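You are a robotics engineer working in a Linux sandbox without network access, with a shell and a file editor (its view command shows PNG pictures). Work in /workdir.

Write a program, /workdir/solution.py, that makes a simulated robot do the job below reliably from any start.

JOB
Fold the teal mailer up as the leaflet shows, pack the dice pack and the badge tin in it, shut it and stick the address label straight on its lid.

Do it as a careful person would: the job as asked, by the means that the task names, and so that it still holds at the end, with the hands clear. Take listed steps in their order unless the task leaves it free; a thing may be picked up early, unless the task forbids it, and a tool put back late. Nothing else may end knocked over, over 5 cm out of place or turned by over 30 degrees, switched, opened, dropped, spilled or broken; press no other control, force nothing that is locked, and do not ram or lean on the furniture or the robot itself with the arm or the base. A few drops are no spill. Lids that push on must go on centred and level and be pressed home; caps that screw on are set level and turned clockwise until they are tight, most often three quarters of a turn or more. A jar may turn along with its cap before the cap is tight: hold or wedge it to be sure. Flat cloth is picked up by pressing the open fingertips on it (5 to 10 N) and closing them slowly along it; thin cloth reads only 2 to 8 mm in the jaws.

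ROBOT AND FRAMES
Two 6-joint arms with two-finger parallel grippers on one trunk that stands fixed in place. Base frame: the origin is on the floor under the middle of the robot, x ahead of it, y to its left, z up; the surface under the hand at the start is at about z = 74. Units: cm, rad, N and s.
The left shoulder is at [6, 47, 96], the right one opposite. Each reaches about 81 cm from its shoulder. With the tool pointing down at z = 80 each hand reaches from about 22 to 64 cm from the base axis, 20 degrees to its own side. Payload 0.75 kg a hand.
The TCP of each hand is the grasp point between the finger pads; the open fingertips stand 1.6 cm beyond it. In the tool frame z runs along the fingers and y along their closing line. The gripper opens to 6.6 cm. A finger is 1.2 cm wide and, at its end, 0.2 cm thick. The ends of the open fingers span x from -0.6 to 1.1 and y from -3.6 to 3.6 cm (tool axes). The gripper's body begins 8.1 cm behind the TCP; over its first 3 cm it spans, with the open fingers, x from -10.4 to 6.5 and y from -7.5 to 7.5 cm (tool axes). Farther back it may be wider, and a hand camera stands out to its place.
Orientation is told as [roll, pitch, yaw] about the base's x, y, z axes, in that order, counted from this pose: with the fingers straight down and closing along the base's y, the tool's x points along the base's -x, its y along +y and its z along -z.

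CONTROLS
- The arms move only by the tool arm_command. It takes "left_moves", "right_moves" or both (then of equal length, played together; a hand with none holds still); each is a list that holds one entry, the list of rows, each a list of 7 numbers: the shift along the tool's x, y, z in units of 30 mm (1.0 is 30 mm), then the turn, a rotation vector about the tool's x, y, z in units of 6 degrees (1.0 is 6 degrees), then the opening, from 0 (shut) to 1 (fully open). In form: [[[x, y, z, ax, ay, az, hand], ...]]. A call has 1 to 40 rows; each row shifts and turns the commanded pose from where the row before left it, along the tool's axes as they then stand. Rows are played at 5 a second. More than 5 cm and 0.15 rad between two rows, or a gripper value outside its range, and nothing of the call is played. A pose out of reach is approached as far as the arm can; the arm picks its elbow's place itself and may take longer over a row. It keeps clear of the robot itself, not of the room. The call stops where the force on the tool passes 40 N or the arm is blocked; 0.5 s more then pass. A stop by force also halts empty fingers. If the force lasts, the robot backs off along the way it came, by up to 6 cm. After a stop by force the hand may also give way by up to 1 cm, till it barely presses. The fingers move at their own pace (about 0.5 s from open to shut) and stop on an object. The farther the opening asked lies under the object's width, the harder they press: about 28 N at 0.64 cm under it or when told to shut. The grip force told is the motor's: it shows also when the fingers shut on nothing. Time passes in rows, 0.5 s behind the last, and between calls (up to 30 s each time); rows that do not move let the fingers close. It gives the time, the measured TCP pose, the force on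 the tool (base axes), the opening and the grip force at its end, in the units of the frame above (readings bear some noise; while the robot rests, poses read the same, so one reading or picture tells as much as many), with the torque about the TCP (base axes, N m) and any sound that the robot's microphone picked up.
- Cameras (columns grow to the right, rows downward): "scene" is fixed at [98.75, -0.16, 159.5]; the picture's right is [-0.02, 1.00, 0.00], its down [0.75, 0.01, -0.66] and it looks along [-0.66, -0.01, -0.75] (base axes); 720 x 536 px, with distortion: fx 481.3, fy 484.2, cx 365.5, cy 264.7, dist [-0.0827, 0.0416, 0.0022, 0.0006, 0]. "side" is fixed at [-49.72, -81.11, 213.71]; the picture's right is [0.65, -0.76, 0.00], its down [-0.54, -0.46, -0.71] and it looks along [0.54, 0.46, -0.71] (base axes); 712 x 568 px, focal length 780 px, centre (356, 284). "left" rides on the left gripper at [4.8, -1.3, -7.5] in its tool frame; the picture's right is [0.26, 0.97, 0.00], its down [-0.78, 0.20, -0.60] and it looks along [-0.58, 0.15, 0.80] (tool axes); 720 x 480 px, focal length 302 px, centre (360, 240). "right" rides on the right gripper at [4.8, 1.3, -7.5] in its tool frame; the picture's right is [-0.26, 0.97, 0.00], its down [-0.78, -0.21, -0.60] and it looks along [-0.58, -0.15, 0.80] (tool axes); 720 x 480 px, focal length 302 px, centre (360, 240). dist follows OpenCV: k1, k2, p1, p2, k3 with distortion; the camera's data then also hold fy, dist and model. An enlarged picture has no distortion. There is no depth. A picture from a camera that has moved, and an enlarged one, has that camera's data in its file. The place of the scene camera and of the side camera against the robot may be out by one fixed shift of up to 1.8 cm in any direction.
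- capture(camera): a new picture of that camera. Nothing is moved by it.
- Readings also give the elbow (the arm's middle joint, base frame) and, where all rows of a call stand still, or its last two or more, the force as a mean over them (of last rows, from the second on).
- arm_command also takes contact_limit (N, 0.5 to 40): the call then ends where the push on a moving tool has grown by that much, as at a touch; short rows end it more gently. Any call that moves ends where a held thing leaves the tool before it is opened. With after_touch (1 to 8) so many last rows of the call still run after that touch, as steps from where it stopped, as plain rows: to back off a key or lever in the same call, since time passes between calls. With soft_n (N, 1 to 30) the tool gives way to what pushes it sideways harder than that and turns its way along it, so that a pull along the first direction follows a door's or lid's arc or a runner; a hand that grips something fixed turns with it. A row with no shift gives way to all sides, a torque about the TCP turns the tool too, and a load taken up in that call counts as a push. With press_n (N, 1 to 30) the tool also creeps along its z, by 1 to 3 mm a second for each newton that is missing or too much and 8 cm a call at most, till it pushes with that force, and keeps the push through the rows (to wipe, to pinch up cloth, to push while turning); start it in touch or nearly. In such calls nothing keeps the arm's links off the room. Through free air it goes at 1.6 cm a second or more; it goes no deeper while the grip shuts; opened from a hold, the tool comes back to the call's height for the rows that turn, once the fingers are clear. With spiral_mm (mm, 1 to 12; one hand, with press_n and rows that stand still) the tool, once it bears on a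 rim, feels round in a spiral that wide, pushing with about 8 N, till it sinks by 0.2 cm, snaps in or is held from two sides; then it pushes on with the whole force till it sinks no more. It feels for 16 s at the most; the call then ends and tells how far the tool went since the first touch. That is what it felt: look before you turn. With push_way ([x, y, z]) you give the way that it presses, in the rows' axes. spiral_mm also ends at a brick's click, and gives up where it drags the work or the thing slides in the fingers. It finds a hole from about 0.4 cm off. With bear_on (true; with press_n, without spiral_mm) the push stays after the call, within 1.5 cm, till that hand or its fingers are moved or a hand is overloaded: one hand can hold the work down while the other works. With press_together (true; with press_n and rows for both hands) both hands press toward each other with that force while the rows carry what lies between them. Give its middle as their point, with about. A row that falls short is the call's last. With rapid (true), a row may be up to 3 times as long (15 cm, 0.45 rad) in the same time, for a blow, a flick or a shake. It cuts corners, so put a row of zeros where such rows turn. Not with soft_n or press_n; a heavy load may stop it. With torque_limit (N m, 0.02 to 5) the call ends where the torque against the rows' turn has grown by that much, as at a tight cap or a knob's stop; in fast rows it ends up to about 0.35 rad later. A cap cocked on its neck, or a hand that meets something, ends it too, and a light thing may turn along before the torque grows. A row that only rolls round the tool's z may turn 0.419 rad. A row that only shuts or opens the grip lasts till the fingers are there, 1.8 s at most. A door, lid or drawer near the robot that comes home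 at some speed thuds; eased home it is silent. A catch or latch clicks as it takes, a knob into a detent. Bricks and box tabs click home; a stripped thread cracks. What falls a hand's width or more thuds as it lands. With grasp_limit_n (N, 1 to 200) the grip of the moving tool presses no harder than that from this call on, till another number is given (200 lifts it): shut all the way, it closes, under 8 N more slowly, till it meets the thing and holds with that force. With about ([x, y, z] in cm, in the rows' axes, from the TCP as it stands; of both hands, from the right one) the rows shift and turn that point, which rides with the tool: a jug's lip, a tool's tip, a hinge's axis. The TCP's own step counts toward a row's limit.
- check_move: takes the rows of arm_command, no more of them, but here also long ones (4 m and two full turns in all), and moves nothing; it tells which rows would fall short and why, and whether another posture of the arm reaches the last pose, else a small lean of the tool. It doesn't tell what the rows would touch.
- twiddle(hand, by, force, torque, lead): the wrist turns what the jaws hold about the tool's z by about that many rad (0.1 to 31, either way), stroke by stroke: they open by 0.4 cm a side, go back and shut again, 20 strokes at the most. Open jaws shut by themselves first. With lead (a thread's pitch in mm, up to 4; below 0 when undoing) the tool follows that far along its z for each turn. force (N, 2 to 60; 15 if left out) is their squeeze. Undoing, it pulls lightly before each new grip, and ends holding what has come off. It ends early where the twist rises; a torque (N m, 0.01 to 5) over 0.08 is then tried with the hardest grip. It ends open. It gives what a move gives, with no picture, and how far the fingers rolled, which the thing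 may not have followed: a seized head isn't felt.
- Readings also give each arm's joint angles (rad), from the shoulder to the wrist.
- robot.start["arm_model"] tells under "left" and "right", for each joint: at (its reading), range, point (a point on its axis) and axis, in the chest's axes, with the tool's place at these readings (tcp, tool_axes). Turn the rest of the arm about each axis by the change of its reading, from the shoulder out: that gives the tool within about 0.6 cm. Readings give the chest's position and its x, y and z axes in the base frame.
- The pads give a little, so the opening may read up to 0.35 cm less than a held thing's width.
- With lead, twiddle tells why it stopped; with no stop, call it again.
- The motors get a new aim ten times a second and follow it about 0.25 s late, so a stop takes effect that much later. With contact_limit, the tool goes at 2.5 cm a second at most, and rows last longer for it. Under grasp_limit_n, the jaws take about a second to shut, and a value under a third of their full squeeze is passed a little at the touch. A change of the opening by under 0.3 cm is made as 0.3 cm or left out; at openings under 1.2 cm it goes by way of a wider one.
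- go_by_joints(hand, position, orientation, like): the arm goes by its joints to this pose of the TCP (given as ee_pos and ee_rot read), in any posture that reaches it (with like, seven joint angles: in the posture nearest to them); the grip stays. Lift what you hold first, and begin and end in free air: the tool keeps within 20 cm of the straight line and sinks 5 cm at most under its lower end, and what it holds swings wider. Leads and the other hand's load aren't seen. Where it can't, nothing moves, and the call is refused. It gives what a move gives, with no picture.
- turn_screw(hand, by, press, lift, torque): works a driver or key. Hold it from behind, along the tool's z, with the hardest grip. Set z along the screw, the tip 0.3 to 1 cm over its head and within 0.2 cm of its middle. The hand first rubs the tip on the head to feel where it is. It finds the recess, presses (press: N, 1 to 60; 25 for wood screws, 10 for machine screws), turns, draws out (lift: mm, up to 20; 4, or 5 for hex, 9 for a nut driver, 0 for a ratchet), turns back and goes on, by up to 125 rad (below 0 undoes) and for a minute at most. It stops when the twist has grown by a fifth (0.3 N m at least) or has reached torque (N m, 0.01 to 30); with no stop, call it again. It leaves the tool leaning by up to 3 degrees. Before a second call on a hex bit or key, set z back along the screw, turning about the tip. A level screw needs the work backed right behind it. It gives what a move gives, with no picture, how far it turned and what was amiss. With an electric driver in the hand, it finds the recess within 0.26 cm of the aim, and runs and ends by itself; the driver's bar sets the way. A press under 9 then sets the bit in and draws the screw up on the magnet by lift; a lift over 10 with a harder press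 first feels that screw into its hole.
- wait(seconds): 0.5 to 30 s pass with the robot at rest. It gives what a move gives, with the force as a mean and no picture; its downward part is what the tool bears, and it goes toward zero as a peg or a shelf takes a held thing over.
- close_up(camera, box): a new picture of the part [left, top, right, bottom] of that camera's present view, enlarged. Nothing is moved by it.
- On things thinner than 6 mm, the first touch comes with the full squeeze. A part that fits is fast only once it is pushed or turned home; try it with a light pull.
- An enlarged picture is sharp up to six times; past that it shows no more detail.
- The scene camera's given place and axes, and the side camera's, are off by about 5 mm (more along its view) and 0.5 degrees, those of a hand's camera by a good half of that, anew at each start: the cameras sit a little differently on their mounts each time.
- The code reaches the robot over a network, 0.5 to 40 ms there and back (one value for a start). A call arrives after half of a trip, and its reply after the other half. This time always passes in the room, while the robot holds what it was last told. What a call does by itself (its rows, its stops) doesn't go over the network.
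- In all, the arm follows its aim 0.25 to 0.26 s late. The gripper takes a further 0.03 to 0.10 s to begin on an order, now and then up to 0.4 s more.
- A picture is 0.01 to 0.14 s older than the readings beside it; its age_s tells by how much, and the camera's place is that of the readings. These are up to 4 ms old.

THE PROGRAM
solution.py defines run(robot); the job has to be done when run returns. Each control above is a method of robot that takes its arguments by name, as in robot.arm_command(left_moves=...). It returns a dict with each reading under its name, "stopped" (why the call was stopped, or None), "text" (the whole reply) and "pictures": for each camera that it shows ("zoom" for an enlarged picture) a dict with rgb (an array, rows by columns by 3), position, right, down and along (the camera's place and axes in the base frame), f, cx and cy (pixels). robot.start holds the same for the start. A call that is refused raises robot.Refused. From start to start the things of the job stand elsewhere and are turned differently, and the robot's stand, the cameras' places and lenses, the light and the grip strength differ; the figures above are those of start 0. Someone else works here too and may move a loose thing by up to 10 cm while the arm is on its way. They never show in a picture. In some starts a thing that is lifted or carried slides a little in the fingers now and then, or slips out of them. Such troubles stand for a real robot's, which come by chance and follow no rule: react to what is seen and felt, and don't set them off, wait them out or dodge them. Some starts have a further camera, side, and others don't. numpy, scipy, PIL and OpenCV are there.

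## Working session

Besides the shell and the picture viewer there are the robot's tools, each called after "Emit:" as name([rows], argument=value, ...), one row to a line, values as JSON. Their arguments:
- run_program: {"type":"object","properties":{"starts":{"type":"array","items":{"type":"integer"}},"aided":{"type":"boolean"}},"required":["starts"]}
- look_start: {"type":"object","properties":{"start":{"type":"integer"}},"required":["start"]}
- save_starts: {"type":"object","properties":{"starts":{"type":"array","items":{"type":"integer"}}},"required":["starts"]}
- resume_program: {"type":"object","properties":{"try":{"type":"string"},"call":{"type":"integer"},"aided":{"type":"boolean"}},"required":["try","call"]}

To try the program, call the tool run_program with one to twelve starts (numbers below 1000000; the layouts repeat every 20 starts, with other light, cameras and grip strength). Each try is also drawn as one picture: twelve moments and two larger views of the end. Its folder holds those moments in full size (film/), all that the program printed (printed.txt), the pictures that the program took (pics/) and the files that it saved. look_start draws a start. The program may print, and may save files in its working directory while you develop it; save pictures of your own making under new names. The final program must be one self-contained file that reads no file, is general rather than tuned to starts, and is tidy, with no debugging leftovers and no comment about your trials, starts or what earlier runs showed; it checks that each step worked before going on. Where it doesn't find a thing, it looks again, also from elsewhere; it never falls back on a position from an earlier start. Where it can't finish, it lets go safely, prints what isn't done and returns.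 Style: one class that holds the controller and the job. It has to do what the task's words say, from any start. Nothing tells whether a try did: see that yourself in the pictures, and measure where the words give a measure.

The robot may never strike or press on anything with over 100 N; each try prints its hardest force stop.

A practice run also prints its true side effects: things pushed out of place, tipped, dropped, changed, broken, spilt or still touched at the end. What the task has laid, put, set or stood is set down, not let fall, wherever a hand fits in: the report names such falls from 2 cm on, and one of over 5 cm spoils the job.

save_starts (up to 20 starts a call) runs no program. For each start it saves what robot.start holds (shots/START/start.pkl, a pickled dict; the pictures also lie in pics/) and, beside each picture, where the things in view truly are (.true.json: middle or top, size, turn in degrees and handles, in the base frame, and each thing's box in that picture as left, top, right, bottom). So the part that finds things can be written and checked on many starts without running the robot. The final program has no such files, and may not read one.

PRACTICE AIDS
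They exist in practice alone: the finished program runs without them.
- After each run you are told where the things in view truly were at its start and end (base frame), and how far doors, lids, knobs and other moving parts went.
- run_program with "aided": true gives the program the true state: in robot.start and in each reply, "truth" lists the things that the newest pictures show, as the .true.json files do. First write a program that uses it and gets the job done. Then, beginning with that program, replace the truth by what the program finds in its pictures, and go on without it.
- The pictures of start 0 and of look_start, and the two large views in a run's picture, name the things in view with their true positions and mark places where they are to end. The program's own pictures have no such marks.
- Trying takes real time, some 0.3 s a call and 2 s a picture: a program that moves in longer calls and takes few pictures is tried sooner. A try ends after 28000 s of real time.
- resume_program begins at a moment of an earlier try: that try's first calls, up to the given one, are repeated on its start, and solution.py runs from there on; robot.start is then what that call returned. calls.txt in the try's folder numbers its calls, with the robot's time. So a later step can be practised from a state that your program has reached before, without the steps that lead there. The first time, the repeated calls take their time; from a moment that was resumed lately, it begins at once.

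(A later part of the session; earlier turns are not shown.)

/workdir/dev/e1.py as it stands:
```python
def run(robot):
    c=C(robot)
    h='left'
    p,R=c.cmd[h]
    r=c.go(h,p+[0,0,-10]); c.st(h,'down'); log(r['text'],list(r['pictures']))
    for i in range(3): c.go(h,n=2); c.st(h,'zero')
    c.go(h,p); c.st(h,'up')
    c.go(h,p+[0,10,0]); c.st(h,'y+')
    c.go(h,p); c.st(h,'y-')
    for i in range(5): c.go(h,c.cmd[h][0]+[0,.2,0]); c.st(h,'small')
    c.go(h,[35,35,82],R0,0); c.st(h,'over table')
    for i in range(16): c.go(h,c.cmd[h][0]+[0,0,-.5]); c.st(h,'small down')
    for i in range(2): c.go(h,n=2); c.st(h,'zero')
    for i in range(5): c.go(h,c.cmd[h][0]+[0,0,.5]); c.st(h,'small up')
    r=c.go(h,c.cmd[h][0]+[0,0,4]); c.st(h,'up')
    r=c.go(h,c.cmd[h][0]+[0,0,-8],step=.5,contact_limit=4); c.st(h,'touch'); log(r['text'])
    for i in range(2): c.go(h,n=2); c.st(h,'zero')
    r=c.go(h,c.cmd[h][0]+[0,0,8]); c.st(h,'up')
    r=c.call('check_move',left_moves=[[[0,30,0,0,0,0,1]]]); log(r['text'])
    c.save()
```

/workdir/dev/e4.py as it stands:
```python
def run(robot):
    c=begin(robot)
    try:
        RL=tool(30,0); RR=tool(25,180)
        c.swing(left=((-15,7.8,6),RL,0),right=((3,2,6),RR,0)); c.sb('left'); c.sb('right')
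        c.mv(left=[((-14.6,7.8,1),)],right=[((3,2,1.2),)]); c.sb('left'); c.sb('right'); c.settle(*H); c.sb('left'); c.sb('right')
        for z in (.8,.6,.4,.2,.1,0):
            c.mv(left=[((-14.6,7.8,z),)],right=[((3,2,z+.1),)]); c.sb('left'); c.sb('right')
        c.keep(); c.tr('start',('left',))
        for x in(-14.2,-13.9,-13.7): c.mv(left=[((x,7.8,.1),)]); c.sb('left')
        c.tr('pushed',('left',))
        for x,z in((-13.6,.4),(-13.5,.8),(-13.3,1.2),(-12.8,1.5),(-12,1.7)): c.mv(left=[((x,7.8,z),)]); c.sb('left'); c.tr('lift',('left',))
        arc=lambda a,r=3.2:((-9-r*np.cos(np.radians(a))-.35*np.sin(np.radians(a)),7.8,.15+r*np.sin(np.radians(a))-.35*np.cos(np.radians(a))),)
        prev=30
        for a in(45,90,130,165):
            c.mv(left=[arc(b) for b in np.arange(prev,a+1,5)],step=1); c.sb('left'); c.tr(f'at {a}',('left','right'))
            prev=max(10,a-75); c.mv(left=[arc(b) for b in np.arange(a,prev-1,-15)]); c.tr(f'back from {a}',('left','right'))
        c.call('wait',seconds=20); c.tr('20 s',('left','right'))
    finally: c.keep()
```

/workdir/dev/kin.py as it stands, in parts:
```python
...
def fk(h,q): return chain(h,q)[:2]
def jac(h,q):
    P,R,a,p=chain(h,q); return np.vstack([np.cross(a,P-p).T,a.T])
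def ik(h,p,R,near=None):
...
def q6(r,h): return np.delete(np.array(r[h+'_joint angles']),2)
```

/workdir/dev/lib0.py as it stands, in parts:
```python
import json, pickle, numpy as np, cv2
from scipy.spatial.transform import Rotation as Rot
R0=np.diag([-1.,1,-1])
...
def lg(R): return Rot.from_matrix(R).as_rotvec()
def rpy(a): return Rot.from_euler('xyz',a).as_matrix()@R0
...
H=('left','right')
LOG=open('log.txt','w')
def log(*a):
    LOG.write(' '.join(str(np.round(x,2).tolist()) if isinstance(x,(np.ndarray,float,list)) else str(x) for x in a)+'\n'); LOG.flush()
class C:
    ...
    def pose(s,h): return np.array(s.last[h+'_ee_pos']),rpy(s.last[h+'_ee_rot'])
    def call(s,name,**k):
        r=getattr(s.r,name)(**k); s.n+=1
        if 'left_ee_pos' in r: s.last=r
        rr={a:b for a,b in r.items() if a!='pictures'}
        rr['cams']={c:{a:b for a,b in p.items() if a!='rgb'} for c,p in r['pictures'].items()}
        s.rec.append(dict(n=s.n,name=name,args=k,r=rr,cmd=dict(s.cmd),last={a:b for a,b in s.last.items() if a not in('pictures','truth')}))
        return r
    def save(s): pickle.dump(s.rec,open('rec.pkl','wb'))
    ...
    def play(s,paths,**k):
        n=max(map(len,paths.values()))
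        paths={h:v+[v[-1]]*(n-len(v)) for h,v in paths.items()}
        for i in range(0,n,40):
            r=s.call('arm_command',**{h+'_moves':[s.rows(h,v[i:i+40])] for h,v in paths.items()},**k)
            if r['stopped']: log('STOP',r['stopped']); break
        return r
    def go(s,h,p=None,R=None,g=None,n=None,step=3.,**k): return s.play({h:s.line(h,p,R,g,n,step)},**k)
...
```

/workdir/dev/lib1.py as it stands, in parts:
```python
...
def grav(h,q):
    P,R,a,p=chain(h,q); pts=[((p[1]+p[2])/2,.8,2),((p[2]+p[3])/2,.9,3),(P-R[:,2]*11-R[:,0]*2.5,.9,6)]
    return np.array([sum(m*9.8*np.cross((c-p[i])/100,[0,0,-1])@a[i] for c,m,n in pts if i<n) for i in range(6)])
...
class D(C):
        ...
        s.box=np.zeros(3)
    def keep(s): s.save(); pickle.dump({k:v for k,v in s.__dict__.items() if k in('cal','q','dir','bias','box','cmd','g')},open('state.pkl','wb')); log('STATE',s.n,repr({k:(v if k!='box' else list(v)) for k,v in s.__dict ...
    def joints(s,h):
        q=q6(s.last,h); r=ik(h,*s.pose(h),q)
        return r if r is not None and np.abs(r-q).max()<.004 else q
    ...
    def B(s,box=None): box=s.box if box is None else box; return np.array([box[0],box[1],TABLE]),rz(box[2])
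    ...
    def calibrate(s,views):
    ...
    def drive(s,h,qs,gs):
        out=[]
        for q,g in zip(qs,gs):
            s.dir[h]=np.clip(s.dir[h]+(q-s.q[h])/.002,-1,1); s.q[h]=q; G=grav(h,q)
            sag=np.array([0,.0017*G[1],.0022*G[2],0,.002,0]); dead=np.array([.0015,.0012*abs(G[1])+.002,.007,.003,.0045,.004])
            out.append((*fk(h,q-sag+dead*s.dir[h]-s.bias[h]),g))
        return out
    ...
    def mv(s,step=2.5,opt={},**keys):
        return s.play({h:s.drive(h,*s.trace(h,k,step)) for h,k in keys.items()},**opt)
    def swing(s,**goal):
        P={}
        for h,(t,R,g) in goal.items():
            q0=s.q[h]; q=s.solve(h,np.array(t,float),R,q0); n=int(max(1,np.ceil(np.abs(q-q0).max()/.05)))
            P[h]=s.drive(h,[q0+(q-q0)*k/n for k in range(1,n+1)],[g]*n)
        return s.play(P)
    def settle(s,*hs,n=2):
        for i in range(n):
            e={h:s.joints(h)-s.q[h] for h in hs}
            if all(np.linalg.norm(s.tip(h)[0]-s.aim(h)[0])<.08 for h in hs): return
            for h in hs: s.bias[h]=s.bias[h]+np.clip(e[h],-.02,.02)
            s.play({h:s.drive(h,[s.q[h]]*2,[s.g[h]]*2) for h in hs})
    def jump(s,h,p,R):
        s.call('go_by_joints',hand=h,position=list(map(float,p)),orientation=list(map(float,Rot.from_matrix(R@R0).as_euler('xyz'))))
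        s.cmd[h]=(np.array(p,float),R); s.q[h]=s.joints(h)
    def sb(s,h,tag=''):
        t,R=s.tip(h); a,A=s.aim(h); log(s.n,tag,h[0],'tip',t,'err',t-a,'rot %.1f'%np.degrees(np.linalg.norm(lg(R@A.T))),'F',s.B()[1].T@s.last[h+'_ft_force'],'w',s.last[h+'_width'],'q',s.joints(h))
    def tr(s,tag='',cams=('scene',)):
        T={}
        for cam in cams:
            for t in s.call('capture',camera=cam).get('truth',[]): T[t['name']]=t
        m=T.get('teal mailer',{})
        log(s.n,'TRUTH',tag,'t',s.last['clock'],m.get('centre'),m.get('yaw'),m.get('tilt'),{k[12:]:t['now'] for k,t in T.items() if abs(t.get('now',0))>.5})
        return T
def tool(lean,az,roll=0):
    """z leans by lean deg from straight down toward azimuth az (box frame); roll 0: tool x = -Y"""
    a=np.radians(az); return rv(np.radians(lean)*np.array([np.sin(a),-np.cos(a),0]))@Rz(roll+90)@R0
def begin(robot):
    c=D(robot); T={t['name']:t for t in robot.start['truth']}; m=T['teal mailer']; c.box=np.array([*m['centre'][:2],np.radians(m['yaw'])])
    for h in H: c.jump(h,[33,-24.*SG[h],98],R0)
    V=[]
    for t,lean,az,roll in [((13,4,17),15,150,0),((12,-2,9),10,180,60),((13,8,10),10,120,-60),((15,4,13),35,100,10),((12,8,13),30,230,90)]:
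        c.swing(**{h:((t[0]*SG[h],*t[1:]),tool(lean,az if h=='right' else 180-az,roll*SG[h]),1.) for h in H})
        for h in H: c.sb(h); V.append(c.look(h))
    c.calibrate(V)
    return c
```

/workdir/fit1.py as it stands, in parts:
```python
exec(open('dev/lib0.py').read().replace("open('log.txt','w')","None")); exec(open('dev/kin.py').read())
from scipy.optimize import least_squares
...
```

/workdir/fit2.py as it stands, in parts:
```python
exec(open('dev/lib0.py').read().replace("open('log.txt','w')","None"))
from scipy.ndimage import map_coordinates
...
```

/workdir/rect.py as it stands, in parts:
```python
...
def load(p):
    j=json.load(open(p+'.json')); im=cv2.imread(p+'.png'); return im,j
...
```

```bash
cd /workdir; cat > t.py <<'E'
exec(open('dev/lib0.py').read().replace("open('log.txt','w')","None")); exec(open('dev/kin.py').read()); exec(open('dev/lib1.py').read())
np.set_printoptions(precision=0,suppress=True,linewidth=200,formatter={'float':lambda x:'%5.1f'%x})
rec=pickle.load(open('runs/007_start14/rec.pkl','rb')); h='left'; prev=None
for e in rec[8:37]:
    r=e['r']; qc=ik(h,*e['cmd'][h],q6(r,h)); q=ik(h,np.array(r[h+'_ee_pos']),rpy(r[h+'_ee_rot']),qc)
    if prev is not None: print(len(e['args']['left_moves'][0]),'%.1f'%(r['clock']-t),''.join('+' if x>0 else '-' for x in qc-prev),(q-qc)*1000,np.array(r[h+'_ft_force']),qc)
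    prev=qc; t=r['clock']
E
python3 t.py
```

```text
20 4.6 -+++-+ [  1.8   4.2   2.6  -4.4   2.8  -6.6] [  1.7  -1.0   5.7] [  0.4   0.4   1.7   0.6   0.7   1.0]
2 0.9 +---++ [  0.4  29.0  26.2   6.4 -15.1  -5.3] [  1.4  -0.5  -6.5] [  0.4   0.3   1.7   0.6   0.7   1.1]
2 1.0 -+++-- [ -0.3   4.7   2.2  -2.2  -0.9  -0.2] [  1.6  -0.6   4.7] [  0.4   0.4   1.7   0.6   0.7   1.0]
6 1.7 +++--+ [ -7.0   9.1  -4.6   5.7   7.6  -6.3] [  1.5  -1.3   3.6] [  0.4   0.4   1.8   0.6   0.7   1.1]
3 1.3 ---++- [  3.8  30.9  15.8  -3.9  -3.6  -1.2] [  2.7  -2.0  -7.9] [  0.4   0.4   1.8   0.6   0.7   1.0]
6 1.7 ----+- [  4.7  29.1  21.8   3.0 -10.5   2.2] [  1.4  -1.4  -7.1] [  0.4   0.3   1.7   0.6   0.8   1.0]
3 1.2 ++++-+ [ -4.4   3.1   4.9   0.5  -1.9  -5.9] [  2.5  -1.4   4.7] [  0.4   0.4   1.8   0.6   0.7   1.0]
22 5.0 ++--+- [ -0.1   8.7  10.7  -1.5   0.8   7.0] [-10.1   6.3   0.8] [  0.5   0.4   1.7   0.2   0.9  -0.1]
2 0.9 ++++-+ [ -0.5   4.9  -0.9  -7.3   6.3  -1.3] [  2.7  -1.1   2.9] [  0.6   0.5   1.7   0.2   0.9  -0.0]
2 1.0 ----+- [  2.7  30.5  17.9   0.6  -8.7   6.3] [ -0.3   0.5  -7.4] [  0.5   0.4   1.7   0.2   0.9  -0.1]
6 1.7 ++-+-+ [ -3.0   8.7  13.5  -3.8   3.8   1.1] [ -9.4   7.6   2.5] [  0.6   0.5   1.6   0.2   0.9  -0.0]
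2 0.9 --+-+- [  1.5  37.2  -2.9   3.3  -6.3   3.6] [ 12.5  -7.8  -4.7] [  0.5   0.4   1.7   0.2   0.9  -0.1]
2 1.0 --+++- [  3.8  34.9  -4.6  -3.0  -4.3   4.0] [ 12.1  -7.0  -4.9] [  0.5   0.4   1.7   0.2   1.0  -0.1]
6 1.9 ++---+ [ -2.2   9.1   7.6   1.3   6.4   0.1] [ -8.1   4.9   1.9] [  0.5   0.5   1.7   0.2   0.9  -0.1]
14 3.4 --+--+ [  3.4  24.1  -0.3  -1.2  -0.0  -0.2] [  9.1  -4.4  -2.8] [  0.5  -0.0   2.4   0.2   0.5  -0.0]
6 1.8 -+---+ [  0.5   4.4  12.9   8.3   2.5  -8.3] [ -7.3   4.6   1.9] [  0.5   0.0   2.3   0.1   0.5   0.0]
6 1.7 +-+++- [  2.4  17.5  -0.5 -13.8  -2.6  14.8] [  9.3  -3.7  -4.7] [  0.5  -0.0   2.4   0.2   0.5  -0.0]
2 1.1 +++--+ [ -4.6   0.9   1.1   7.9   0.8  -5.3] [  1.9  -0.6   4.5] [  0.5   0.0   2.4   0.1   0.5   0.0]
2 0.9 ---++- [  7.1  21.8  14.3 -13.7  -2.0  14.1] [ -0.4  -1.0  -8.2] [  0.5  -0.0   2.4   0.1   0.5  -0.0]
6 1.8 --++++ [  4.7  21.5  -3.4  -5.2  -2.2   0.1] [  8.4  -6.2  -5.0] [  0.4  -0.1   2.4   0.2   0.6   0.0]
2 0.9 ++---- [ -0.1   5.5  13.1   4.0   2.0  -2.2] [ -7.2   3.2   1.3] [  0.5  -0.0   2.4   0.2   0.5  -0.0]
19 4.4 -+-+++ [  2.0   4.3  19.8  -3.0  -8.4 -10.2] [-13.5   3.4  -2.0] [  0.3   0.4   1.4   0.2   1.3   0.5]
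2 1.1 ------ [  0.6  31.2  20.0   4.9   1.3  -2.2] [  4.0  -2.0  -6.3] [  0.2   0.4   1.4   0.2   1.3   0.4]
3 1.2 ++++++ [ -2.9   4.8   3.6  -3.8  -3.6  -5.5] [ -2.7   0.6   2.1] [  0.3   0.4   1.5   0.2   1.3   0.5]
6 1.7 ---+++ [  3.7  35.7   9.7  -8.1   1.3   2.7] [  1.8  -1.0  -7.0] [  0.3   0.4   1.4   0.3   1.3   0.5]
2 1.0 +++--- [ -1.1  11.4 -11.5  -3.3   9.9   6.6] [  1.9   0.2   4.6] [  0.3   0.4   1.5   0.2   1.3   0.5]
3 1.1 ----++ [  1.0  34.4  11.5   3.2  -2.0  -0.4] [  1.3  -0.1  -7.0] [  0.3   0.4   1.4   0.2   1.4   0.5]
2 1.0 ++++-- [ -1.0   9.9  -7.5  -8.1   9.3   1.5] [  2.6   1.0   4.7] [  0.3   0.4   1.5   0.2   1.3   0.5]
```

```bash
cd /workdir; cat > dev/e5.py <<'E'
def run(robot):
    c=D(robot); h='left'; c.jump(h,[36,22,88],R0); qa=ik(h,*c.cmd[h])
    def show(tag):
        qc=ik(h,*c.cmd[h]); J=jac(h,qc); p,R=c.pose(h)
        log(tag,np.round((c.joints(h)-qc)*1000),p-c.cmd[h][0],c.last[h+'_ft_force'],c.last[h+'_torque'])
    for s in([1,-1,-1,-1,1,1],[0,1,1,0,-1,0],[0,1,1,0,1,0]):
      d=np.array(s)*.04; log(s)
      for n in(2,2,6,6,16):
        for a,b in((qa,qa+d),(qa+d,qa)):
            c.play({h:[(*fk(h,a+(b-a)*j/n),0.) for j in range(1,n+1)]}); show(n)
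        c.go(h,n=5); show('   z')
    c.save()
E
cat dev/lib0.py dev/kin.py dev/lib1.py dev/e5.py > solution.py
```

```text
(no output)
```

Emit:
run_program(starts=[14], aided=true)

```text
start 14: the program ran to its end; ended at 80 s after 46 calls; force stops 0; side effects: none; picture: runs/008_start14/film.png
truly, at the start (base frame, cm): teal mailer middle [32.6, 1.7, 74.1], turned -103.0 degrees; dice pack middle [39.8, 39.2, 74.9], turned -36.0 degrees; teal mailer inside top [33.0, 1.7, 74.3], turned -103.0 degrees; badge tin middle [49.3, 39.2, 74.8], turned -11.0 degrees; address label middle [34.6, -36.4, 81.5], turned -88.0 degrees; teal mailer right back ear middle [38.1, -11.1, 74.1], turned to 0.0 degrees (shut 90.0, open 0.0); teal mailer right outer wall middle [29.9, -10.3, 74.1], turned to -0.0 degrees (shut 90.0, open 0.0); teal mailer right wall top middle [29.2, -13.5, 74.1], turned to 0.0 degrees (shut 90.0, open 0.0); teal mailer right inner wall middle [28.5, -16.6, 74.1], turned to 0.0 degrees (shut 90.0, open 0.0); teal mailer back wall middle [40.7, -0.1, 74.1], turned to -0.0 degrees (shut 90.0, open 0.0); teal mailer right front ear middle [22.1, -7.6, 74.1], turned to -0.0 degrees (shut 90.0, open 0.0); teal mailer right lid wing middle [46.5, -12.0, 74.1], turned to 0.0 degrees (shut 90.0, open 0.0); teal mailer left inner wall middle [36.6, 20.1, 74.1], turned to 0.0 degrees (shut 90.0, open 0.0); teal mailer left wall top middle [35.9, 17.0, 74.1], turned to 0.0 degrees (shut 90.0, open 0.0); teal mailer lid middle [48.7, -1.8, 74.1], turned to -0.0 degrees (shut 90.0, open 0.0); teal mailer front wall middle [24.4, 3.5, 74.1], turned to 0.0 degrees (shut 90.0, open 0.0)
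truly, at the end (base frame, cm): teal mailer middle [32.6, 1.7, 74.1], turned -103.0 degrees; dice pack middle [39.8, 39.2, 74.9], turned -36.0 degrees; teal mailer inside top [33.0, 1.7, 74.3], turned -103.0 degrees; badge tin middle [49.3, 39.2, 74.8], turned -11.0 degrees; address label middle [34.6, -36.4, 81.5], turned -88.0 degrees; teal mailer left inner wall middle [36.6, 20.1, 74.1], turned to 0.0 degrees (shut 90.0, open 0.0); teal mailer left wall top middle [35.9, 17.0, 74.1], turned to 0.0 degrees (shut 90.0, open 0.0); teal mailer left outer wall middle [35.2, 13.7, 74.1], turned to -0.0 degrees (shut 90.0, open 0.0); teal mailer left front ear middle [27.0, 14.6, 74.1], turned to -0.0 degrees (shut 90.0, open 0.0); teal mailer left back ear middle [43.0, 11.1, 74.1], turned to 0.0 degrees (shut 90.0, open 0.0); teal mailer left lid wing middle [51.0, 8.3, 74.1], turned to 0.0 degrees (shut 90.0, open 0.0); teal mailer right back ear middle [38.1, -11.1, 74.1], turned to 0.0 degrees (shut 90.0, open 0.0); teal mailer right outer wall middle [29.9, -10.3, 74.1], turned to -0.0 degrees (shut 90.0, open 0.0); teal mailer right wall top middle [29.2, -13.5, 74.1], turned to 0.0 degrees (shut 90.0, open 0.0); teal mailer front wall middle [24.4, 3.5, 74.1], turned to 0.0 degrees (shut 90.0, open 0.0); teal mailer right inner wall middle [28.5, -16.6, 74.1], turned to 0.0 degrees (shut 90.0, open 0.0)
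truly, parts that move: teal mailer right back ear turns from 90 (shut) to 0 (open) degrees: 0 at the start, 0 to 0 on the way, 0 at the end; teal mailer right outer wall turns from 90 (shut) to 0 (open) degrees: -0 at the start, -0 to -0 on the way, -0 at the end; teal mailer right wall top turns from 90 (shut) to 0 (open) degrees: 0 at the start, 0 to 0 on the way, 0 at the end; teal mailer right inner wall turns from 90 (shut) to 0 (open) degrees: 0 at the start, 0 to 0 on the way, 0 at the end; teal mailer back wall turns from 90 (shut) to 0 (open) degrees: -0 at the start, -0 to -0 on the way, -0 at the end; teal mailer right front ear turns from 90 (shut) to 0 (open) degrees: -0 at the start, -0 to -0 on the way, -0 at the end; teal mailer right lid wing turns from 90 (shut) to 0 (open) degrees: 0 at the start, 0 to 0 on the way, 0 at the end; teal mailer left inner wall turns from 90 (shut) to 0 (open) degrees: 0 at the start, 0 to 0 on the way, 0 at the end
```

```bash
cd /workdir; d=$(ls -d runs/* | tail -1); sed 's/\.0\([],]\)/\1/g; s/,//g' $d/log.txt
```

```text
[1 -1 -1 -1 1 1]
2 [-5 26 16 4 -3 -8] [-0.41 0.52 -1.46] [0.9 0.3 -7] [-0.28 -0.08 0.03]
2 [3 5 -3 -2 6 2] [-0.11 -0.02 -0.14] [1.1 -1.3 5.1] [0.27 0.18 -0.05]
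   z [3 8 -1 -1 3 4] [-0.15 -0.03 -0.28] [1.3 -1.5 5.6] [0.23 0.14 -0.04]
2 [-0 28 17 2 -4 -3] [-0.51 0.44 -1.57] [0.3 0.2 -7.2] [-0.3 -0.09 0.02]
2 [1 3 2 -2 1 -1] [-0.1 0.08 -0.16] [1.9 -2 5.2] [0.23 0.1 -0.02]
   z [1 2 5 -2 -1 -0] [-0.14 0.1 -0.21] [1 -1.7 4.1] [0.24 0.15 -0.01]
6 [-4 27 19 3 -5 -2] [-0.44 0.56 -1.58] [0.9 0.7 -8] [-0.28 -0.14 0.02]
6 [3 3 2 -3 -1 3] [-0.12 -0.01 -0.18] [1.5 -0.7 4.5] [0.25 0.11 -0.05]
   z [3 3 3 -2 -1 2] [-0.15 0.01 -0.21] [0.9 -1.7 4.9] [0.21 0.13 -0.03]
6 [-2 25 23 2 -9 -2] [-0.54 0.52 -1.58] [1.2 0.3 -7.6] [-0.26 -0.15 0.03]
6 [7 5 0 -6 5 10] [-0.21 -0.04 -0.18] [1.6 -3.2 4.5] [0.26 0.11 -0.04]
   z [7 5 2 -6 3 10] [-0.23 -0.02 -0.22] [0.6 -1.6 5.4] [0.24 0.09 -0.03]
16 [-3 26 15 9 0 -7] [-0.51 0.42 -1.44] [1.6 -0.1 -8] [-0.29 -0.12 0.05]
16 [8 1 5 -6 -5 6] [-0.22 -0.1 -0.18] [1.1 -2.4 5] [0.24 0.15 -0.05]
   z [6 1 6 -8 -4 7] [-0.17 0.02 -0.18] [2.1 -1.1 3.7] [0.18 0.04 -0.07]
[0 1 1 0 -1 0]
2 [-0 2 7 1 -4 1] [-0.16 0.12 -0.24] [-0.8 1.1 3] [-0.01 -0.01 -0.01]
2 [0 29 16 -2 -3 3] [-0.57 0.5 -1.51] [1.9 -0.5 -7.2] [-0.05 -0.04 0]
   z [1 28 14 0 -3 2] [-0.55 0.42 -1.42] [3.8 -4.2 -5] [0.24 0.14 -0.03]
2 [0 2 4 1 -1 1] [-0.13 0.07 -0.17] [0.6 -1.8 4.3] [0.18 0.22 -0.02]
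2 [-0 25 19 1 -6 -1] [-0.61 0.51 -1.47] [0.4 0.4 -6.7] [-0.25 -0.17 0.08]
   z [-0 24 19 0 -7 -1] [-0.58 0.49 -1.42] [0.8 -0.4 -7.5] [-0.25 -0.13 0.04]
6 [-0 2 3 1 -0 1] [-0.12 0.08 -0.15] [1.2 -1.6 4.4] [0.08 0.13 -0.03]
6 [-0 25 18 1 -6 1] [-0.58 0.46 -1.43] [0.6 -0.6 -7] [-0.24 -0.15 0.06]
   z [0 25 17 0 -6 2] [-0.56 0.45 -1.39] [0.5 0.6 -7.2] [-0.27 -0.15 0.08]
6 [-1 3 4 3 -3 -1] [-0.1 0.05 -0.2] [1.6 -1.6 4.1] [0.19 0.24 0.01]
6 [-1 31 10 3 2 -1] [-0.55 0.42 -1.45] [0.9 -1.8 -6.7] [0 -0.16 -0.08]
   z [-0 30 10 2 2 -1] [-0.52 0.39 -1.4] [1.5 -1.9 -6.6] [-0.04 -0.14 -0.04]
16 [0 3 3 2 -0 1] [-0.14 0.06 -0.18] [2.6 -1.8 4.8] [0.22 0.21 -0.05]
16 [0 28 12 2 2 4] [-0.56 0.43 -1.39] [0.7 -0.7 -7.1] [-0.09 -0.25 -0.05]
   z [0 27 12 2 0 4] [-0.53 0.4 -1.34] [0.3 -1.2 -7] [-0.06 -0.25 -0.07]
[0 1 1 0 1 0]
2 [-1 0 0 1 -3 -2] [0.05 -0 -0.02] [1.2 -0.3 3.1] [-0.27 -0.14 0.03]
2 [-0 27 14 1 7 3] [-0.67 0.56 -1.37] [0.4 -0.1 -5.8] [0.16 0.11 0]
   z [0 26 12 -0 6 3] [-0.59 0.49 -1.29] [0.6 -0.6 -7] [0.01 -0.02 -0.02]
2 [-0 2 1 2 -2 0] [-0.06 -0 -0.12] [0.2 0 3.2] [-0.1 -0.24 0]
2 [0 29 13 1 3 3] [-0.62 0.47 -1.45] [0.4 -0.4 -6.6] [0.2 0.2 -0.05]
   z [0 28 11 1 3 2] [-0.56 0.43 -1.36] [0.9 -0.8 -5.4] [0.21 0.17 -0.04]
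6 [0 4 2 1 -5 3] [-0.03 -0.01 -0.19] [0.8 -0.2 3.6] [-0.21 -0.16 0]
6 [1 23 16 0 1 6] [-0.64 0.48 -1.29] [2.4 -1.4 -5.8] [0.07 0.26 0.03]
   z [1 23 14 -1 3 6] [-0.61 0.45 -1.24] [2.2 -1.8 -5] [0.08 0.26 0.06]
6 [2 -0 5 -1 -6 1] [-0.07 -0 -0.1] [1.2 -0.4 4] [-0.04 0.01 0.01]
6 [1 28 10 -0 5 1] [-0.58 0.42 -1.35] [0.7 0.5 -6.5] [-0.17 0 0.07]
   z [1 27 10 1 5 0] [-0.56 0.39 -1.27] [1.1 -0.4 -7.2] [-0.18 -0.03 0.06]
16 [0 5 -1 2 -1 -1] [-0.04 -0.03 -0.17] [0 -1.5 4.1] [-0.19 -0.21 0.04]
16 [2 28 7 -0 6 -1] [-0.52 0.36 -1.28] [4.8 -3.5 -4.7] [0.22 0.16 0]
   z [1 27 6 4 4 -3] [-0.45 0.27 -1.17] [5.4 -4.9 -4.4] [0.24 0.11 -0.02]
```

```bash
cd /workdir
python3 - <<'E'
s=open('/workdir/dev/lib1.py').read()
s=s.replace("sag=np.array([0,.0017*G[1],.0022*G[2],0,.002,0]); dead=np.array([.0015,.0012*abs(G[1])+.002,.007,.003,.0045,.004])",
"sag=G*[0,.0028,.0016,.013,0,0]; dead=np.abs(G)*[0,.00145,.0017,0,0,0]+[.0023,.0025,.001,.0033,.0033,.002]")
open('/workdir/dev/lib1.py','w').write(s)
s=open('/workdir/dev/e4.py').read()
s=s.replace(" c.settle(*H); c.sb('left'); c.sb('right')","").replace("(.8,.6,.4,.2,.1,0)","(.5,.2,0,-.15)").replace("z+.1","z-.1").replace("7.8,.1)","7.8,0)").replace("tool(25,180)","tool(10,180)").replace("(3,2,","(5,2,").replace("((-13.6,.4),(-13.5,.8),(-13.3,1.2)","((-13.45,.3),(-13.35,.7),(-13.1,1.1)").replace("(-14.2,-13.9,-13.7)","(-14.1,-13.6)")
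open('/workdir/dev/e4.py','w').write(s)
E
cat dev/lib0.py dev/kin.py dev/lib1.py dev/e4.py > solution.py
```

```text
(no output)
```

Emit:
run_program(starts=[14], aided=true)

```text
start 14: the program ran to its end; ended at 110 s after 68 calls; force stops 0; side effects: mailer is still touched; picture: runs/009_start14/film.png
truly, at the start (base frame, cm): teal mailer middle [32.6, 1.7, 74.1], turned -103.0 degrees; dice pack middle [39.8, 39.2, 74.9], turned -36.0 degrees; teal mailer inside top [33.0, 1.7, 74.3], turned -103.0 degrees; badge tin middle [49.3, 39.2, 74.8], turned -11.0 degrees; address label middle [34.6, -36.4, 81.5], turned -88.0 degrees; teal mailer right back ear middle [38.1, -11.1, 74.1], turned to 0.0 degrees (shut 90.0, open 0.0); teal mailer right outer wall middle [29.9, -10.3, 74.1], turned to -0.0 degrees (shut 90.0, open 0.0); teal mailer right wall top middle [29.2, -13.5, 74.1], turned to 0.0 degrees (shut 90.0, open 0.0); teal mailer right inner wall middle [28.5, -16.6, 74.1], turned to 0.0 degrees (shut 90.0, open 0.0); teal mailer back wall middle [40.7, -0.1, 74.1], turned to -0.0 degrees (shut 90.0, open 0.0); teal mailer right front ear middle [22.1, -7.6, 74.1], turned to -0.0 degrees (shut 90.0, open 0.0); teal mailer right lid wing middle [46.5, -12.0, 74.1], turned to 0.0 degrees (shut 90.0, open 0.0); teal mailer left inner wall middle [36.6, 20.1, 74.1], turned to 0.0 degrees (shut 90.0, open 0.0); teal mailer left wall top middle [35.9, 17.0, 74.1], turned to 0.0 degrees (shut 90.0, open 0.0); teal mailer lid middle [48.7, -1.8, 74.1], turned to -0.0 degrees (shut 90.0, open 0.0); teal mailer front wall middle [24.4, 3.5, 74.1], turned to 0.0 degrees (shut 90.0, open 0.0)
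truly, at the end (base frame, cm): teal mailer middle [32.7, 1.9, 74.1], turned -103.0 degrees; dice pack middle [39.8, 39.2, 74.9], turned -36.0 degrees; teal mailer inside top [33.1, 1.9, 74.3], turned -103.0 degrees; badge tin middle [49.3, 39.2, 74.8], turned -11.0 degrees; address label middle [34.6, -36.4, 81.5], turned -88.0 degrees; teal mailer left back ear middle [43.2, 11.2, 74.2], turned to 0.6 degrees (shut 90.0, open 0.0); teal mailer right outer wall middle [30.0, -10.1, 74.1], turned to 0.0 degrees (shut 90.0, open 0.0); teal mailer back wall middle [40.8, 0.1, 74.1], turned to 0.0 degrees (shut 90.0, open 0.0); teal mailer right back ear middle [38.2, -10.9, 74.2], turned to 0.0 degrees (shut 90.0, open 0.0); teal mailer left outer wall middle [35.4, 13.9, 74.1], turned to 0.0 degrees (shut 90.0, open 0.0); teal mailer left lid wing middle [51.1, 8.4, 74.2], turned to -0.0 degrees (shut 90.0, open 0.0); teal mailer right wall top middle [29.3, -13.3, 74.2], turned to -0.0 degrees (shut 90.0, open 0.0); teal mailer left wall top middle [36.1, 17.2, 74.2], turned to -0.0 degrees (shut 90.0, open 0.0); teal mailer front wall middle [24.6, 3.8, 74.2], turned to 0.0 degrees (shut 90.0, open 0.0); teal mailer right front ear middle [22.2, -7.4, 74.2], turned to 0.0 degrees (shut 90.0, open 0.0); teal mailer left inner wall middle [36.8, 20.3, 74.2], turned to -0.0 degrees (shut 90.0, open 0.0)
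truly, parts that move: teal mailer right back ear turns from 90 (shut) to 0 (open) degrees: 0 at the start, 0 to 0 on the way, 0 at the end; teal mailer right outer wall turns from 90 (shut) to 0 (open) degrees: -0 at the start, -0 to -0 on the way, 0 at the end; teal mailer right wall top turns from 90 (shut) to 0 (open) degrees: 0 at the start, 0 to 0 on the way, -0 at the end; teal mailer right inner wall turns from 90 (shut) to 0 (open) degrees: 0 at the start, 0 to 0 on the way, 0 at the end; teal mailer back wall turns from 90 (shut) to 0 (open) degrees: -0 at the start, -0 to -0 on the way, 0 at the end; teal mailer right front ear turns from 90 (shut) to 0 (open) degrees: -0 at the start, -0 to -0 on the way, 0 at the end; teal mailer right lid wing turns from 90 (shut) to 0 (open) degrees: 0 at the start, 0 to 0 on the way, 0 at the end; teal mailer left inner wall turns from 90 (shut) to 0 (open) degrees: 0 at the start, 0 to 0 on the way, -0 at the end
```

```bash
cd /workdir; d=$(ls -d runs/* | tail -1); grep -v STATE $d/log.txt | tail -n +11 | sed 's/ w .*//; s/,//g' | cut -c1-220
```

```text
cal med px 0.24 n [137 150 174 185 105 106 87 91 215 225] box [32.05 1.68] -102.42
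left [1.41 -0.28 0.29 -4.43 1.28 0.86] [-0.01 -0.5 -0.26 -0.19 0.15 0.24] [0.04 -0.31 -0.4]
right [1.32 -0.25 0.65 -4.56 0.57 -2.63] [0.01 0.5 -0.2 0.03 0.06 -0.02] [-0.16 -0.14 -0.18]
22  l tip [-15.2 7.78 6.35] err [-0.2 -0.02 0.35] rot 0.6 F [2.1 8.14 -3.8]
22  r tip [4.83 2.08 6.09] err [-0.17 0.08 0.09] rot 0.4 F [1.07 0.24 2.5]
23  l tip [-14.72 7.79 1.05] err [-0.12 -0.01 0.05] rot 0.3 F [-3.12 -10.93 5.1]
23  r tip [4.95 1.94 1.27] err [-0.05 -0.06 0.07] rot 0.2 F [-0.74 0.55 3.8]
24  l tip [-14.69 7.77 0.5] err [-0.09 -0.03 0.0] rot 0.3 F [-3.59 -10.21 4.7]
24  r tip [5.03 1.9 0.36] err [0.03 -0.1 -0.04] rot 0.3 F [3.05 -1.27 4.2]
25  l tip [-14.67 7.86 0.3] err [-0.07 0.06 0.1] rot 0.2 F [-2.94 -8.02 5.1]
25  r tip [4.91 1.93 0.31] err [-0.09 -0.07 0.21] rot 0.4 F [4.06 -0.75 6.5]
26  l tip [-14.65 7.81 0.08] err [-0.05 0.01 0.08] rot 0.2 F [-3.92 -9.16 5.5]
26  r tip [4.9 1.93 0.29] err [-0.1 -0.07 0.39] rot 0.3 F [11.09 -4.32 10.9]
27  l tip [-14.65 7.84 0.03] err [-0.05 0.04 0.18] rot 0.3 F [-4.52 -10.62 8.1]
27  r tip [4.89 1.94 0.28] err [-0.11 -0.06 0.53] rot 0.3 F [11.81 -4.36 13.0]
28 TRUTH start t 60.5 [32.6 1.8 74.1] -103.0 0 {}
29  l tip [-14.2 7.73 0.08] err [-0.1 -0.07 0.08] rot 0.3 F [-3.96 -10.39 4.6]
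30  l tip [-13.95 7.82 0.05] err [-0.35 0.02 0.05] rot 0.4 F [-4.35 -11.4 6.7]
31 TRUTH pushed t 62.3 [32.6 1.8 74.1] -103.0 0 {}
32  l tip [-13.92 7.96 0.39] err [-0.47 0.16 0.09] rot 0.4 F [0.85 3.57 -7.1]
33 TRUTH lift t 63.1 [32.6 1.8 74.1] -103.0 0 {'left back ear': 1.4}
34  l tip [-13.43 7.86 0.84] err [-0.08 0.06 0.14] rot 0.4 F [0.94 2.25 -8.6]
35 TRUTH lift t 64.0 [32.6 1.8 74.1] -103.0 0 {'left back ear': 0.6}
36  l tip [-13.11 7.79 1.14] err [-0.01 -0.01 0.04] rot 0.1 F [-0.59 -1.05 -8.8]
37 TRUTH lift t 64.8 [32.6 1.8 74.1] -103.0 0 {'left back ear': 0.6}
38  l tip [-12.87 7.78 1.67] err [-0.07 -0.02 0.17] rot 0.2 F [0.16 -1.19 -7.9]
39 TRUTH lift t 65.6 [32.6 1.8 74.1] -103.0 0 {'left back ear': 0.6}
40  l tip [-12.03 7.58 1.88] err [-0.03 -0.22 0.18] rot 0.2 F [-2.16 -4.16 -1.6]
41 TRUTH lift t 66.4 [32.6 1.8 74.1] -103.0 0 {'left back ear': 0.6}
42  l tip [-11.48 7.84 2.37] err [0.03 0.04 0.21] rot 0.3 F [0.45 0.3 -8.3]
44 TRUTH at 45 t 67.8 [32.6 1.8 74.1] -103.0 0 {'left back ear': 0.6}
47 TRUTH back from 45 t 69.1 [32.6 1.8 74.1] -103.0 0 {'left back ear': 0.6}
48  l tip [-9.39 7.73 3.67] err [-0.04 -0.07 0.32] rot 0.2 F [-5.5 -9.91 3.8]
50 TRUTH at 90 t 73.2 [32.6 1.9 74.1] -103.0 0 {'left back ear': 0.6}
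53 TRUTH back from 90 t 75.0 [32.6 1.9 74.1] -103.0 0 {'left back ear': 0.6}
54  l tip [-7.29 7.8 3.0] err [-0.08 -0.0 0.17] rot 0.2 F [-6.51 -11.37 2.9]
56 TRUTH at 130 t 80.5 [32.7 1.9 74.1] -103.0 0 {'left back ear': 0.6}
59 TRUTH back from 130 t 82.4 [32.7 1.9 74.1] -103.0 0 {'left back ear': 0.6}
60  l tip [-6.0 7.9 1.46] err [-0.0 0.1 0.14] rot 0.5 F [-5.22 -11.18 4.7]
62 TRUTH at 165 t 87.7 [32.7 1.9 74.1] -103.0 0 {'left back ear': 0.6}
65 TRUTH back from 165 t 89.5 [32.7 1.9 74.1] -103.0 0 {'left back ear': 0.6}
68 TRUTH 20 s t 110.2 [32.7 1.9 74.1] -103.0 0 {'left back ear': 0.6}
```

```bash
cd /workdir; python3 - <<'E'
s=open('dev/lib0.py').read()
s=s.replace("s.rec.append(dict(n=s.n,","s.rec.append(dict(state=copy.deepcopy({k:v for k,v in s.__dict__.items() if k not in('r','rec','last','views')}),n=s.n,").replace("import json,","import copy, base64, json,")
open('dev/lib0.py','w').write(s)
s=open('dev/lib1.py').read()
import re
s=re.sub(r"    def keep\(s\).*\n","    def keep(s): s.save()\n",s)
s=s.replace("def begin(robot):\n","def begin(robot):\n    if STATE:\n        c=D(robot); c.__dict__.update(pickle.loads(base64.b64decode(STATE))); return c\n")
s=s.replace("    c.calibrate(V)\n","    c.calibrate(V); c.call('wait',seconds=.5); log('CALIBRATED',c.n)\n")
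s=s.replace("log(s.n,tag,h[0],'tip',t,'err',t-a,'rot %.1f'%np.degrees(np.linalg.norm(lg(R@A.T))),'F',s.B()[1].T@s.last[h+'_ft_force'],'w',s.last[h+'_width'],'q',s.joints(h))","log(s.n,tag,h[0],'tip',t,'err',t-a,'F',np.round(s.force(h),1),'w',s.last[h+'_width'])")
s=s.replace("    def sb(s","""    def force(s,h):
        q=s.joints(h); qc=ik(h,*s.cmd[h],q)
        if qc is None: return np.zeros(3)
        G=grav(h,q); e=q-qc-G*[0,.0028,.0016,.013,0,0]; dead=np.abs(G)*[0,.00145,.0017,0,0,0]+[.0023,.0025,.001,.0033,.0033,.002]
        kp=np.array([43,265,227,10,37,10.]); w=1/(kp*(dead+.002)); J=jac(h,q)[:3]/100
        return s.B()[1].T@np.linalg.lstsq(J.T*w[:,None],kp*(e+dead*s.dir[h])*w,rcond=None)[0]
    def sb(s""")
open('dev/lib1.py','w').write(s)
E
cat > dev/b.py <<'E'
import sys,pickle,base64,glob
e=sys.argv[1]; st=''
if len(sys.argv)>2:
    rec=pickle.load(open(glob.glob(f'/workdir/runs/{sys.argv[2]}*')[0]+'/rec.pkl','rb')); r=[x for x in rec if x['n']==int(sys.argv[3])][0]
    st=base64.b64encode(pickle.dumps(r['state'])).decode()
open('/workdir/solution.py','w').write(''.join(open(f'/workdir/dev/{f}.py').read() for f in('lib0','kin','lib1',*e.split(',')))+f'\nSTATE={st!r}\n')
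E
cat > dev/l <<'E'
#!/bin/bash
d=$(ls -d /workdir/runs/* | tail -1); echo $d; sed 's/,//g; s/-0\.0\b/0/g' $d/log.txt | cut -c1-260; grep -A30 Traceback $d/printed.txt | tail -8
E
chmod +x dev/l
cat > dev/e4.py <<'E'
def run(robot):
    c=begin(robot)
    try:
        RL=tool(20,0); RR=tool(10,180)
        c.swing(left=((-15,7.8,6),RL,0),right=((5,2,6),RR,0))
        c.mv(left=[((-14.6,7.8,1),),((-14.6,7.8,-.15),None,None,3)],right=[((5,2,1.2),),((5,2,-.4),None,None,3)]); c.sb('left'); c.sb('right')
        c.mv(left=[((-12.6,7.8,-.05),None,None,4)]); c.sb('left')
        c.tr('pushed',('left',))
        for x,z in((-12.5,.3),(-12.4,.7),(-12.3,1.1),(-12.1,1.5),(-11.9,1.7)): c.mv(left=[((x,7.8,z),)]); c.sb('left'); c.tr('lift',('left',))
        arc=lambda a,r=3.2:((-9-r*np.cos(np.radians(a))-.35*np.sin(np.radians(a)),7.8,.15+r*np.sin(np.radians(a))-.35*np.cos(np.radians(a))),)
        prev=35
        for a in(45,90,130,165):
            c.mv(left=[arc(b) for b in np.arange(prev,a+1,5)],step=1); c.sb('left'); c.tr(f'at {a}',('left','right'))
            prev=max(10,a-75); c.mv(left=[arc(b) for b in np.arange(a,prev-1,-15)]); c.tr(f'back from {a}',('left','right'))
        c.call('wait',seconds=20); c.tr('20 s',('left','right'))
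    finally: c.keep()
E
python3 dev/b.py e4
```

```text
(no output)
```

Emit:
run_program(starts=[14], aided=true)

```text
start 14: the program ran to its end; ended at 108 s after 63 calls; force stops 0; side effects: mailer is still touched; picture: runs/010_start14/film.png
truly, at the start (base frame, cm): teal mailer middle [32.6, 1.7, 74.1], turned -103.0 degrees; dice pack middle [39.8, 39.2, 74.9], turned -36.0 degrees; teal mailer inside top [33.0, 1.7, 74.3], turned -103.0 degrees; badge tin middle [49.3, 39.2, 74.8], turned -11.0 degrees; address label middle [34.6, -36.4, 81.5], turned -88.0 degrees; teal mailer right back ear middle [38.1, -11.1, 74.1], turned to 0.0 degrees (shut 90.0, open 0.0); teal mailer right outer wall middle [29.9, -10.3, 74.1], turned to -0.0 degrees (shut 90.0, open 0.0); teal mailer right wall top middle [29.2, -13.5, 74.1], turned to 0.0 degrees (shut 90.0, open 0.0); teal mailer right inner wall middle [28.5, -16.6, 74.1], turned to 0.0 degrees (shut 90.0, open 0.0); teal mailer back wall middle [40.7, -0.1, 74.1], turned to -0.0 degrees (shut 90.0, open 0.0); teal mailer right front ear middle [22.1, -7.6, 74.1], turned to -0.0 degrees (shut 90.0, open 0.0); teal mailer right lid wing middle [46.5, -12.0, 74.1], turned to 0.0 degrees (shut 90.0, open 0.0); teal mailer left inner wall middle [36.6, 20.1, 74.1], turned to 0.0 degrees (shut 90.0, open 0.0); teal mailer left wall top middle [35.9, 17.0, 74.1], turned to 0.0 degrees (shut 90.0, open 0.0); teal mailer lid middle [48.7, -1.8, 74.1], turned to -0.0 degrees (shut 90.0, open 0.0); teal mailer front wall middle [24.4, 3.5, 74.1], turned to 0.0 degrees (shut 90.0, open 0.0)
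truly, at the end (base frame, cm): teal mailer middle [32.9, 2.0, 74.1], turned -104.0 degrees; dice pack middle [39.8, 39.2, 74.9], turned -36.0 degrees; teal mailer inside top [33.2, 1.9, 74.3], turned -104.0 degrees; badge tin middle [49.3, 39.2, 74.8], turned -11.0 degrees; address label middle [34.6, -36.4, 81.5], turned -88.0 degrees; teal mailer left back ear middle [43.5, 11.1, 74.2], turned to 0.1 degrees (shut 90.0, open 0.0); teal mailer right outer wall middle [30.0, -10.0, 74.1], turned to 0.0 degrees (shut 90.0, open 0.0); teal mailer back wall middle [41.0, 0.0, 74.1], turned to 0.0 degrees (shut 90.0, open 0.0); teal mailer right back ear middle [38.2, -11.0, 74.2], turned to 0.0 degrees (shut 90.0, open 0.0); teal mailer left outer wall middle [35.8, 13.9, 74.1], turned to 0.0 degrees (shut 90.0, open 0.0); teal mailer left lid wing middle [51.4, 8.1, 74.2], turned to -0.0 degrees (shut 90.0, open 0.0); teal mailer right wall top middle [29.2, -13.2, 74.2], turned to -0.0 degrees (shut 90.0, open 0.0); teal mailer left wall top middle [36.5, 17.1, 74.2], turned to 0.0 degrees (shut 90.0, open 0.0); teal mailer front wall middle [24.8, 3.9, 74.2], turned to 0.0 degrees (shut 90.0, open 0.0); teal mailer right front ear middle [22.2, -7.1, 74.2], turned to 0.0 degrees (shut 90.0, open 0.0); teal mailer left inner wall middle [37.3, 20.2, 74.2], turned to 0.0 degrees (shut 90.0, open 0.0)
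truly, parts that move: teal mailer right back ear turns from 90 (shut) to 0 (open) degrees: 0 at the start, 0 to 0 on the way, 0 at the end; teal mailer right outer wall turns from 90 (shut) to 0 (open) degrees: -0 at the start, -0 to -0 on the way, 0 at the end; teal mailer right wall top turns from 90 (shut) to 0 (open) degrees: 0 at the start, 0 to 0 on the way, -0 at the end; teal mailer right inner wall turns from 90 (shut) to 0 (open) degrees: 0 at the start, 0 to 0 on the way, 0 at the end; teal mailer back wall turns from 90 (shut) to 0 (open) degrees: -0 at the start, -0 to -0 on the way, 0 at the end; teal mailer right front ear turns from 90 (shut) to 0 (open) degrees: -0 at the start, -0 to -0 on the way, 0 at the end; teal mailer right lid wing turns from 90 (shut) to 0 (open) degrees: 0 at the start, 0 to 0 on the way, 0 at the end; teal mailer left inner wall turns from 90 (shut) to 0 (open) degrees: 0 at the start, 0 to 0 on the way, 0 at the end
```

```bash
cd /workdir; dev/l | tail -n +14
```

```text
right [1.31 -0.29 0.68 -4.55 0.57 -2.56] [0.01 0.5 -0.2 0.03 0.08 -0.01] [-0.07 -0.17 -0.14]
CALIBRATED 20
24  l tip [-14.75 7.7 -0.02] err [-0.15 -0.1 0.13] F [-0.8 -1.3 1.3] w 0.0
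24  r tip [4.79 2.01 0.3] err [-0.21 0.01 0.7] F [1.7 -0.6 1.9] w 0.0
25  l tip [-14.01 8.19 0.01] err [-1.41 0.39 0.06] F [-2.6 0 4.8] w 0.0
26 TRUTH pushed t 60.7 [32.7 1.9 74.1] -103.0 0 {}
27  l tip [-13.97 8.26 0.17] err [-1.47 0.46 -0.13] F [-3.3 -1.0 6.0] w 0.0
28 TRUTH lift t 61.5 [32.8 1.9 74.1] -103.0 0 {'left back ear': 1.9}
29  l tip [-13.95 8.32 0.56] err [-1.55 0.52 -0.14] F [-3.1 -0.4 6.0] w 0.0
30 TRUTH lift t 62.3 [32.8 1.9 74.1] -104.0 0 {'left back ear': 6.3}
31  l tip [-13.89 8.39 0.89] err [-1.59 0.59 -0.21] F [-3.3 -0.6 6.3] w 0.0
32 TRUTH lift t 63.1 [32.8 1.9 74.1] -104.0 0 {'left back ear': 10.7}
33  l tip [-13.05 8.19 1.46] err [-0.95 0.39 -0.04] F [-1.8 0 2.7] w 0.0
34 TRUTH lift t 63.9 [32.8 1.9 74.1] -104.0 0 {}
35  l tip [-11.98 7.75 1.82] err [-0.08 -0.05 0.12] F [0.0 0.1 -0.5] w 0.0
36 TRUTH lift t 64.7 [32.8 1.9 74.1] -104.0 0 {}
37  l tip [-11.7 7.79 2.28] err [-0.19 -0.01 0.11] F [0.1 0.6 -0.9] w 0.0
39 TRUTH at 45 t 66.0 [32.8 1.9 74.1] -104.0 0 {}
42 TRUTH back from 45 t 67.2 [32.8 1.9 74.1] -104.0 0 {}
43  l tip [-9.51 7.77 3.4] err [-0.16 -0.03 0.05] F [-0.3 -0.2 0.4] w 0.0
45 TRUTH at 90 t 71.3 [32.8 1.9 74.1] -104.0 0 {}
48 TRUTH back from 90 t 73.2 [32.8 1.9 74.1] -104.0 0 {}
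49  l tip [-7.4 7.8 2.83] err [-0.19 0.0 0.01] F [0.2 0.8 0.4] w 0.0
51 TRUTH at 130 t 78.7 [32.8 1.9 74.1] -104.0 0 {}
54 TRUTH back from 130 t 80.5 [32.8 1.9 74.1] -104.0 0 {}
55  l tip [-6.08 7.89 1.29] err [-0.08 0.09 -0.02] F [0.0 0.2 -0.6] w 0.0
57 TRUTH at 165 t 85.8 [32.8 1.9 74.1] -104.0 0 {}
60 TRUTH back from 165 t 87.7 [32.8 1.9 74.1] -104.0 0 {}
63 TRUTH 20 s t 108.3 [32.9 2.0 74.1] -104.0 0 {}
```

```bash
cd /workdir; cat > dev/m <<'E'
#!/usr/bin/env python3
import sys,glob,cv2,numpy as np,os
# usage: m run cols scale [crop=x0,y0,x1,y1] names...
d=sorted(glob.glob('/workdir/runs/*'))[-1] if sys.argv[1]=='.' else glob.glob(f'/workdir/runs/{sys.argv[1]}*')[0]
cols=int(sys.argv[2]); w=int(sys.argv[3]); args=sys.argv[4:]; crop=None
if args[0].startswith('crop='): crop=list(map(int,args.pop(0)[5:].split(',')))
a=[]
for n in args:
    for f in sorted(glob.glob(f'{d}/{n}*.png' if '/' in n else f'{d}/pics/{n}*.png')):
        im=cv2.imread(f)
        if crop: im=im[crop[1]:crop[3],crop[0]:crop[2]]
        hh=a[0].shape[0] if a else int(w*im.shape[0]/im.shape[1])
        im=cv2.resize(im,(w,hh),interpolation=cv2.INTER_AREA if w<im.shape[1] else cv2.INTER_CUBIC); cv2.putText(im,os.path.basename(f)[:-4],(3,14),0,.5,(0,0,255),1); a.append(im)
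while len(a)%cols: a.append(a[0]*0)
cv2.imwrite('/workdir/v/a.png',np.vstack([np.hstack(a[i:i+cols]) for i in range(0,len(a),cols)]))
E
chmod +x dev/m; ls runs/010*/pics | grep png | tr '\n' ' '; dev/m . 3 420 crop=200,60,560,300 011 012 013 014 015 016
```

```text
000_left.png 000_right.png 000_scene.png 000_side.png 004_left.png 006_right.png 008_left.png 009_right.png 014_left.png 015_right.png 018_left.png 019_right.png 023_left.png 024_right.png 034_left.png 037_left.png 039_left.png 041_left.png 043_left.png 045_left.png 047_left.png 048_right.png 051_left.png 052_right.png 054_left.png 055_right.png 058_left.png 059_right.png 062_left.png 063_right.png 065_left.png 066_right.png 069_left.png 070_right.png 072_left.png 073_right.png 076_left.png 077_right.png 
```

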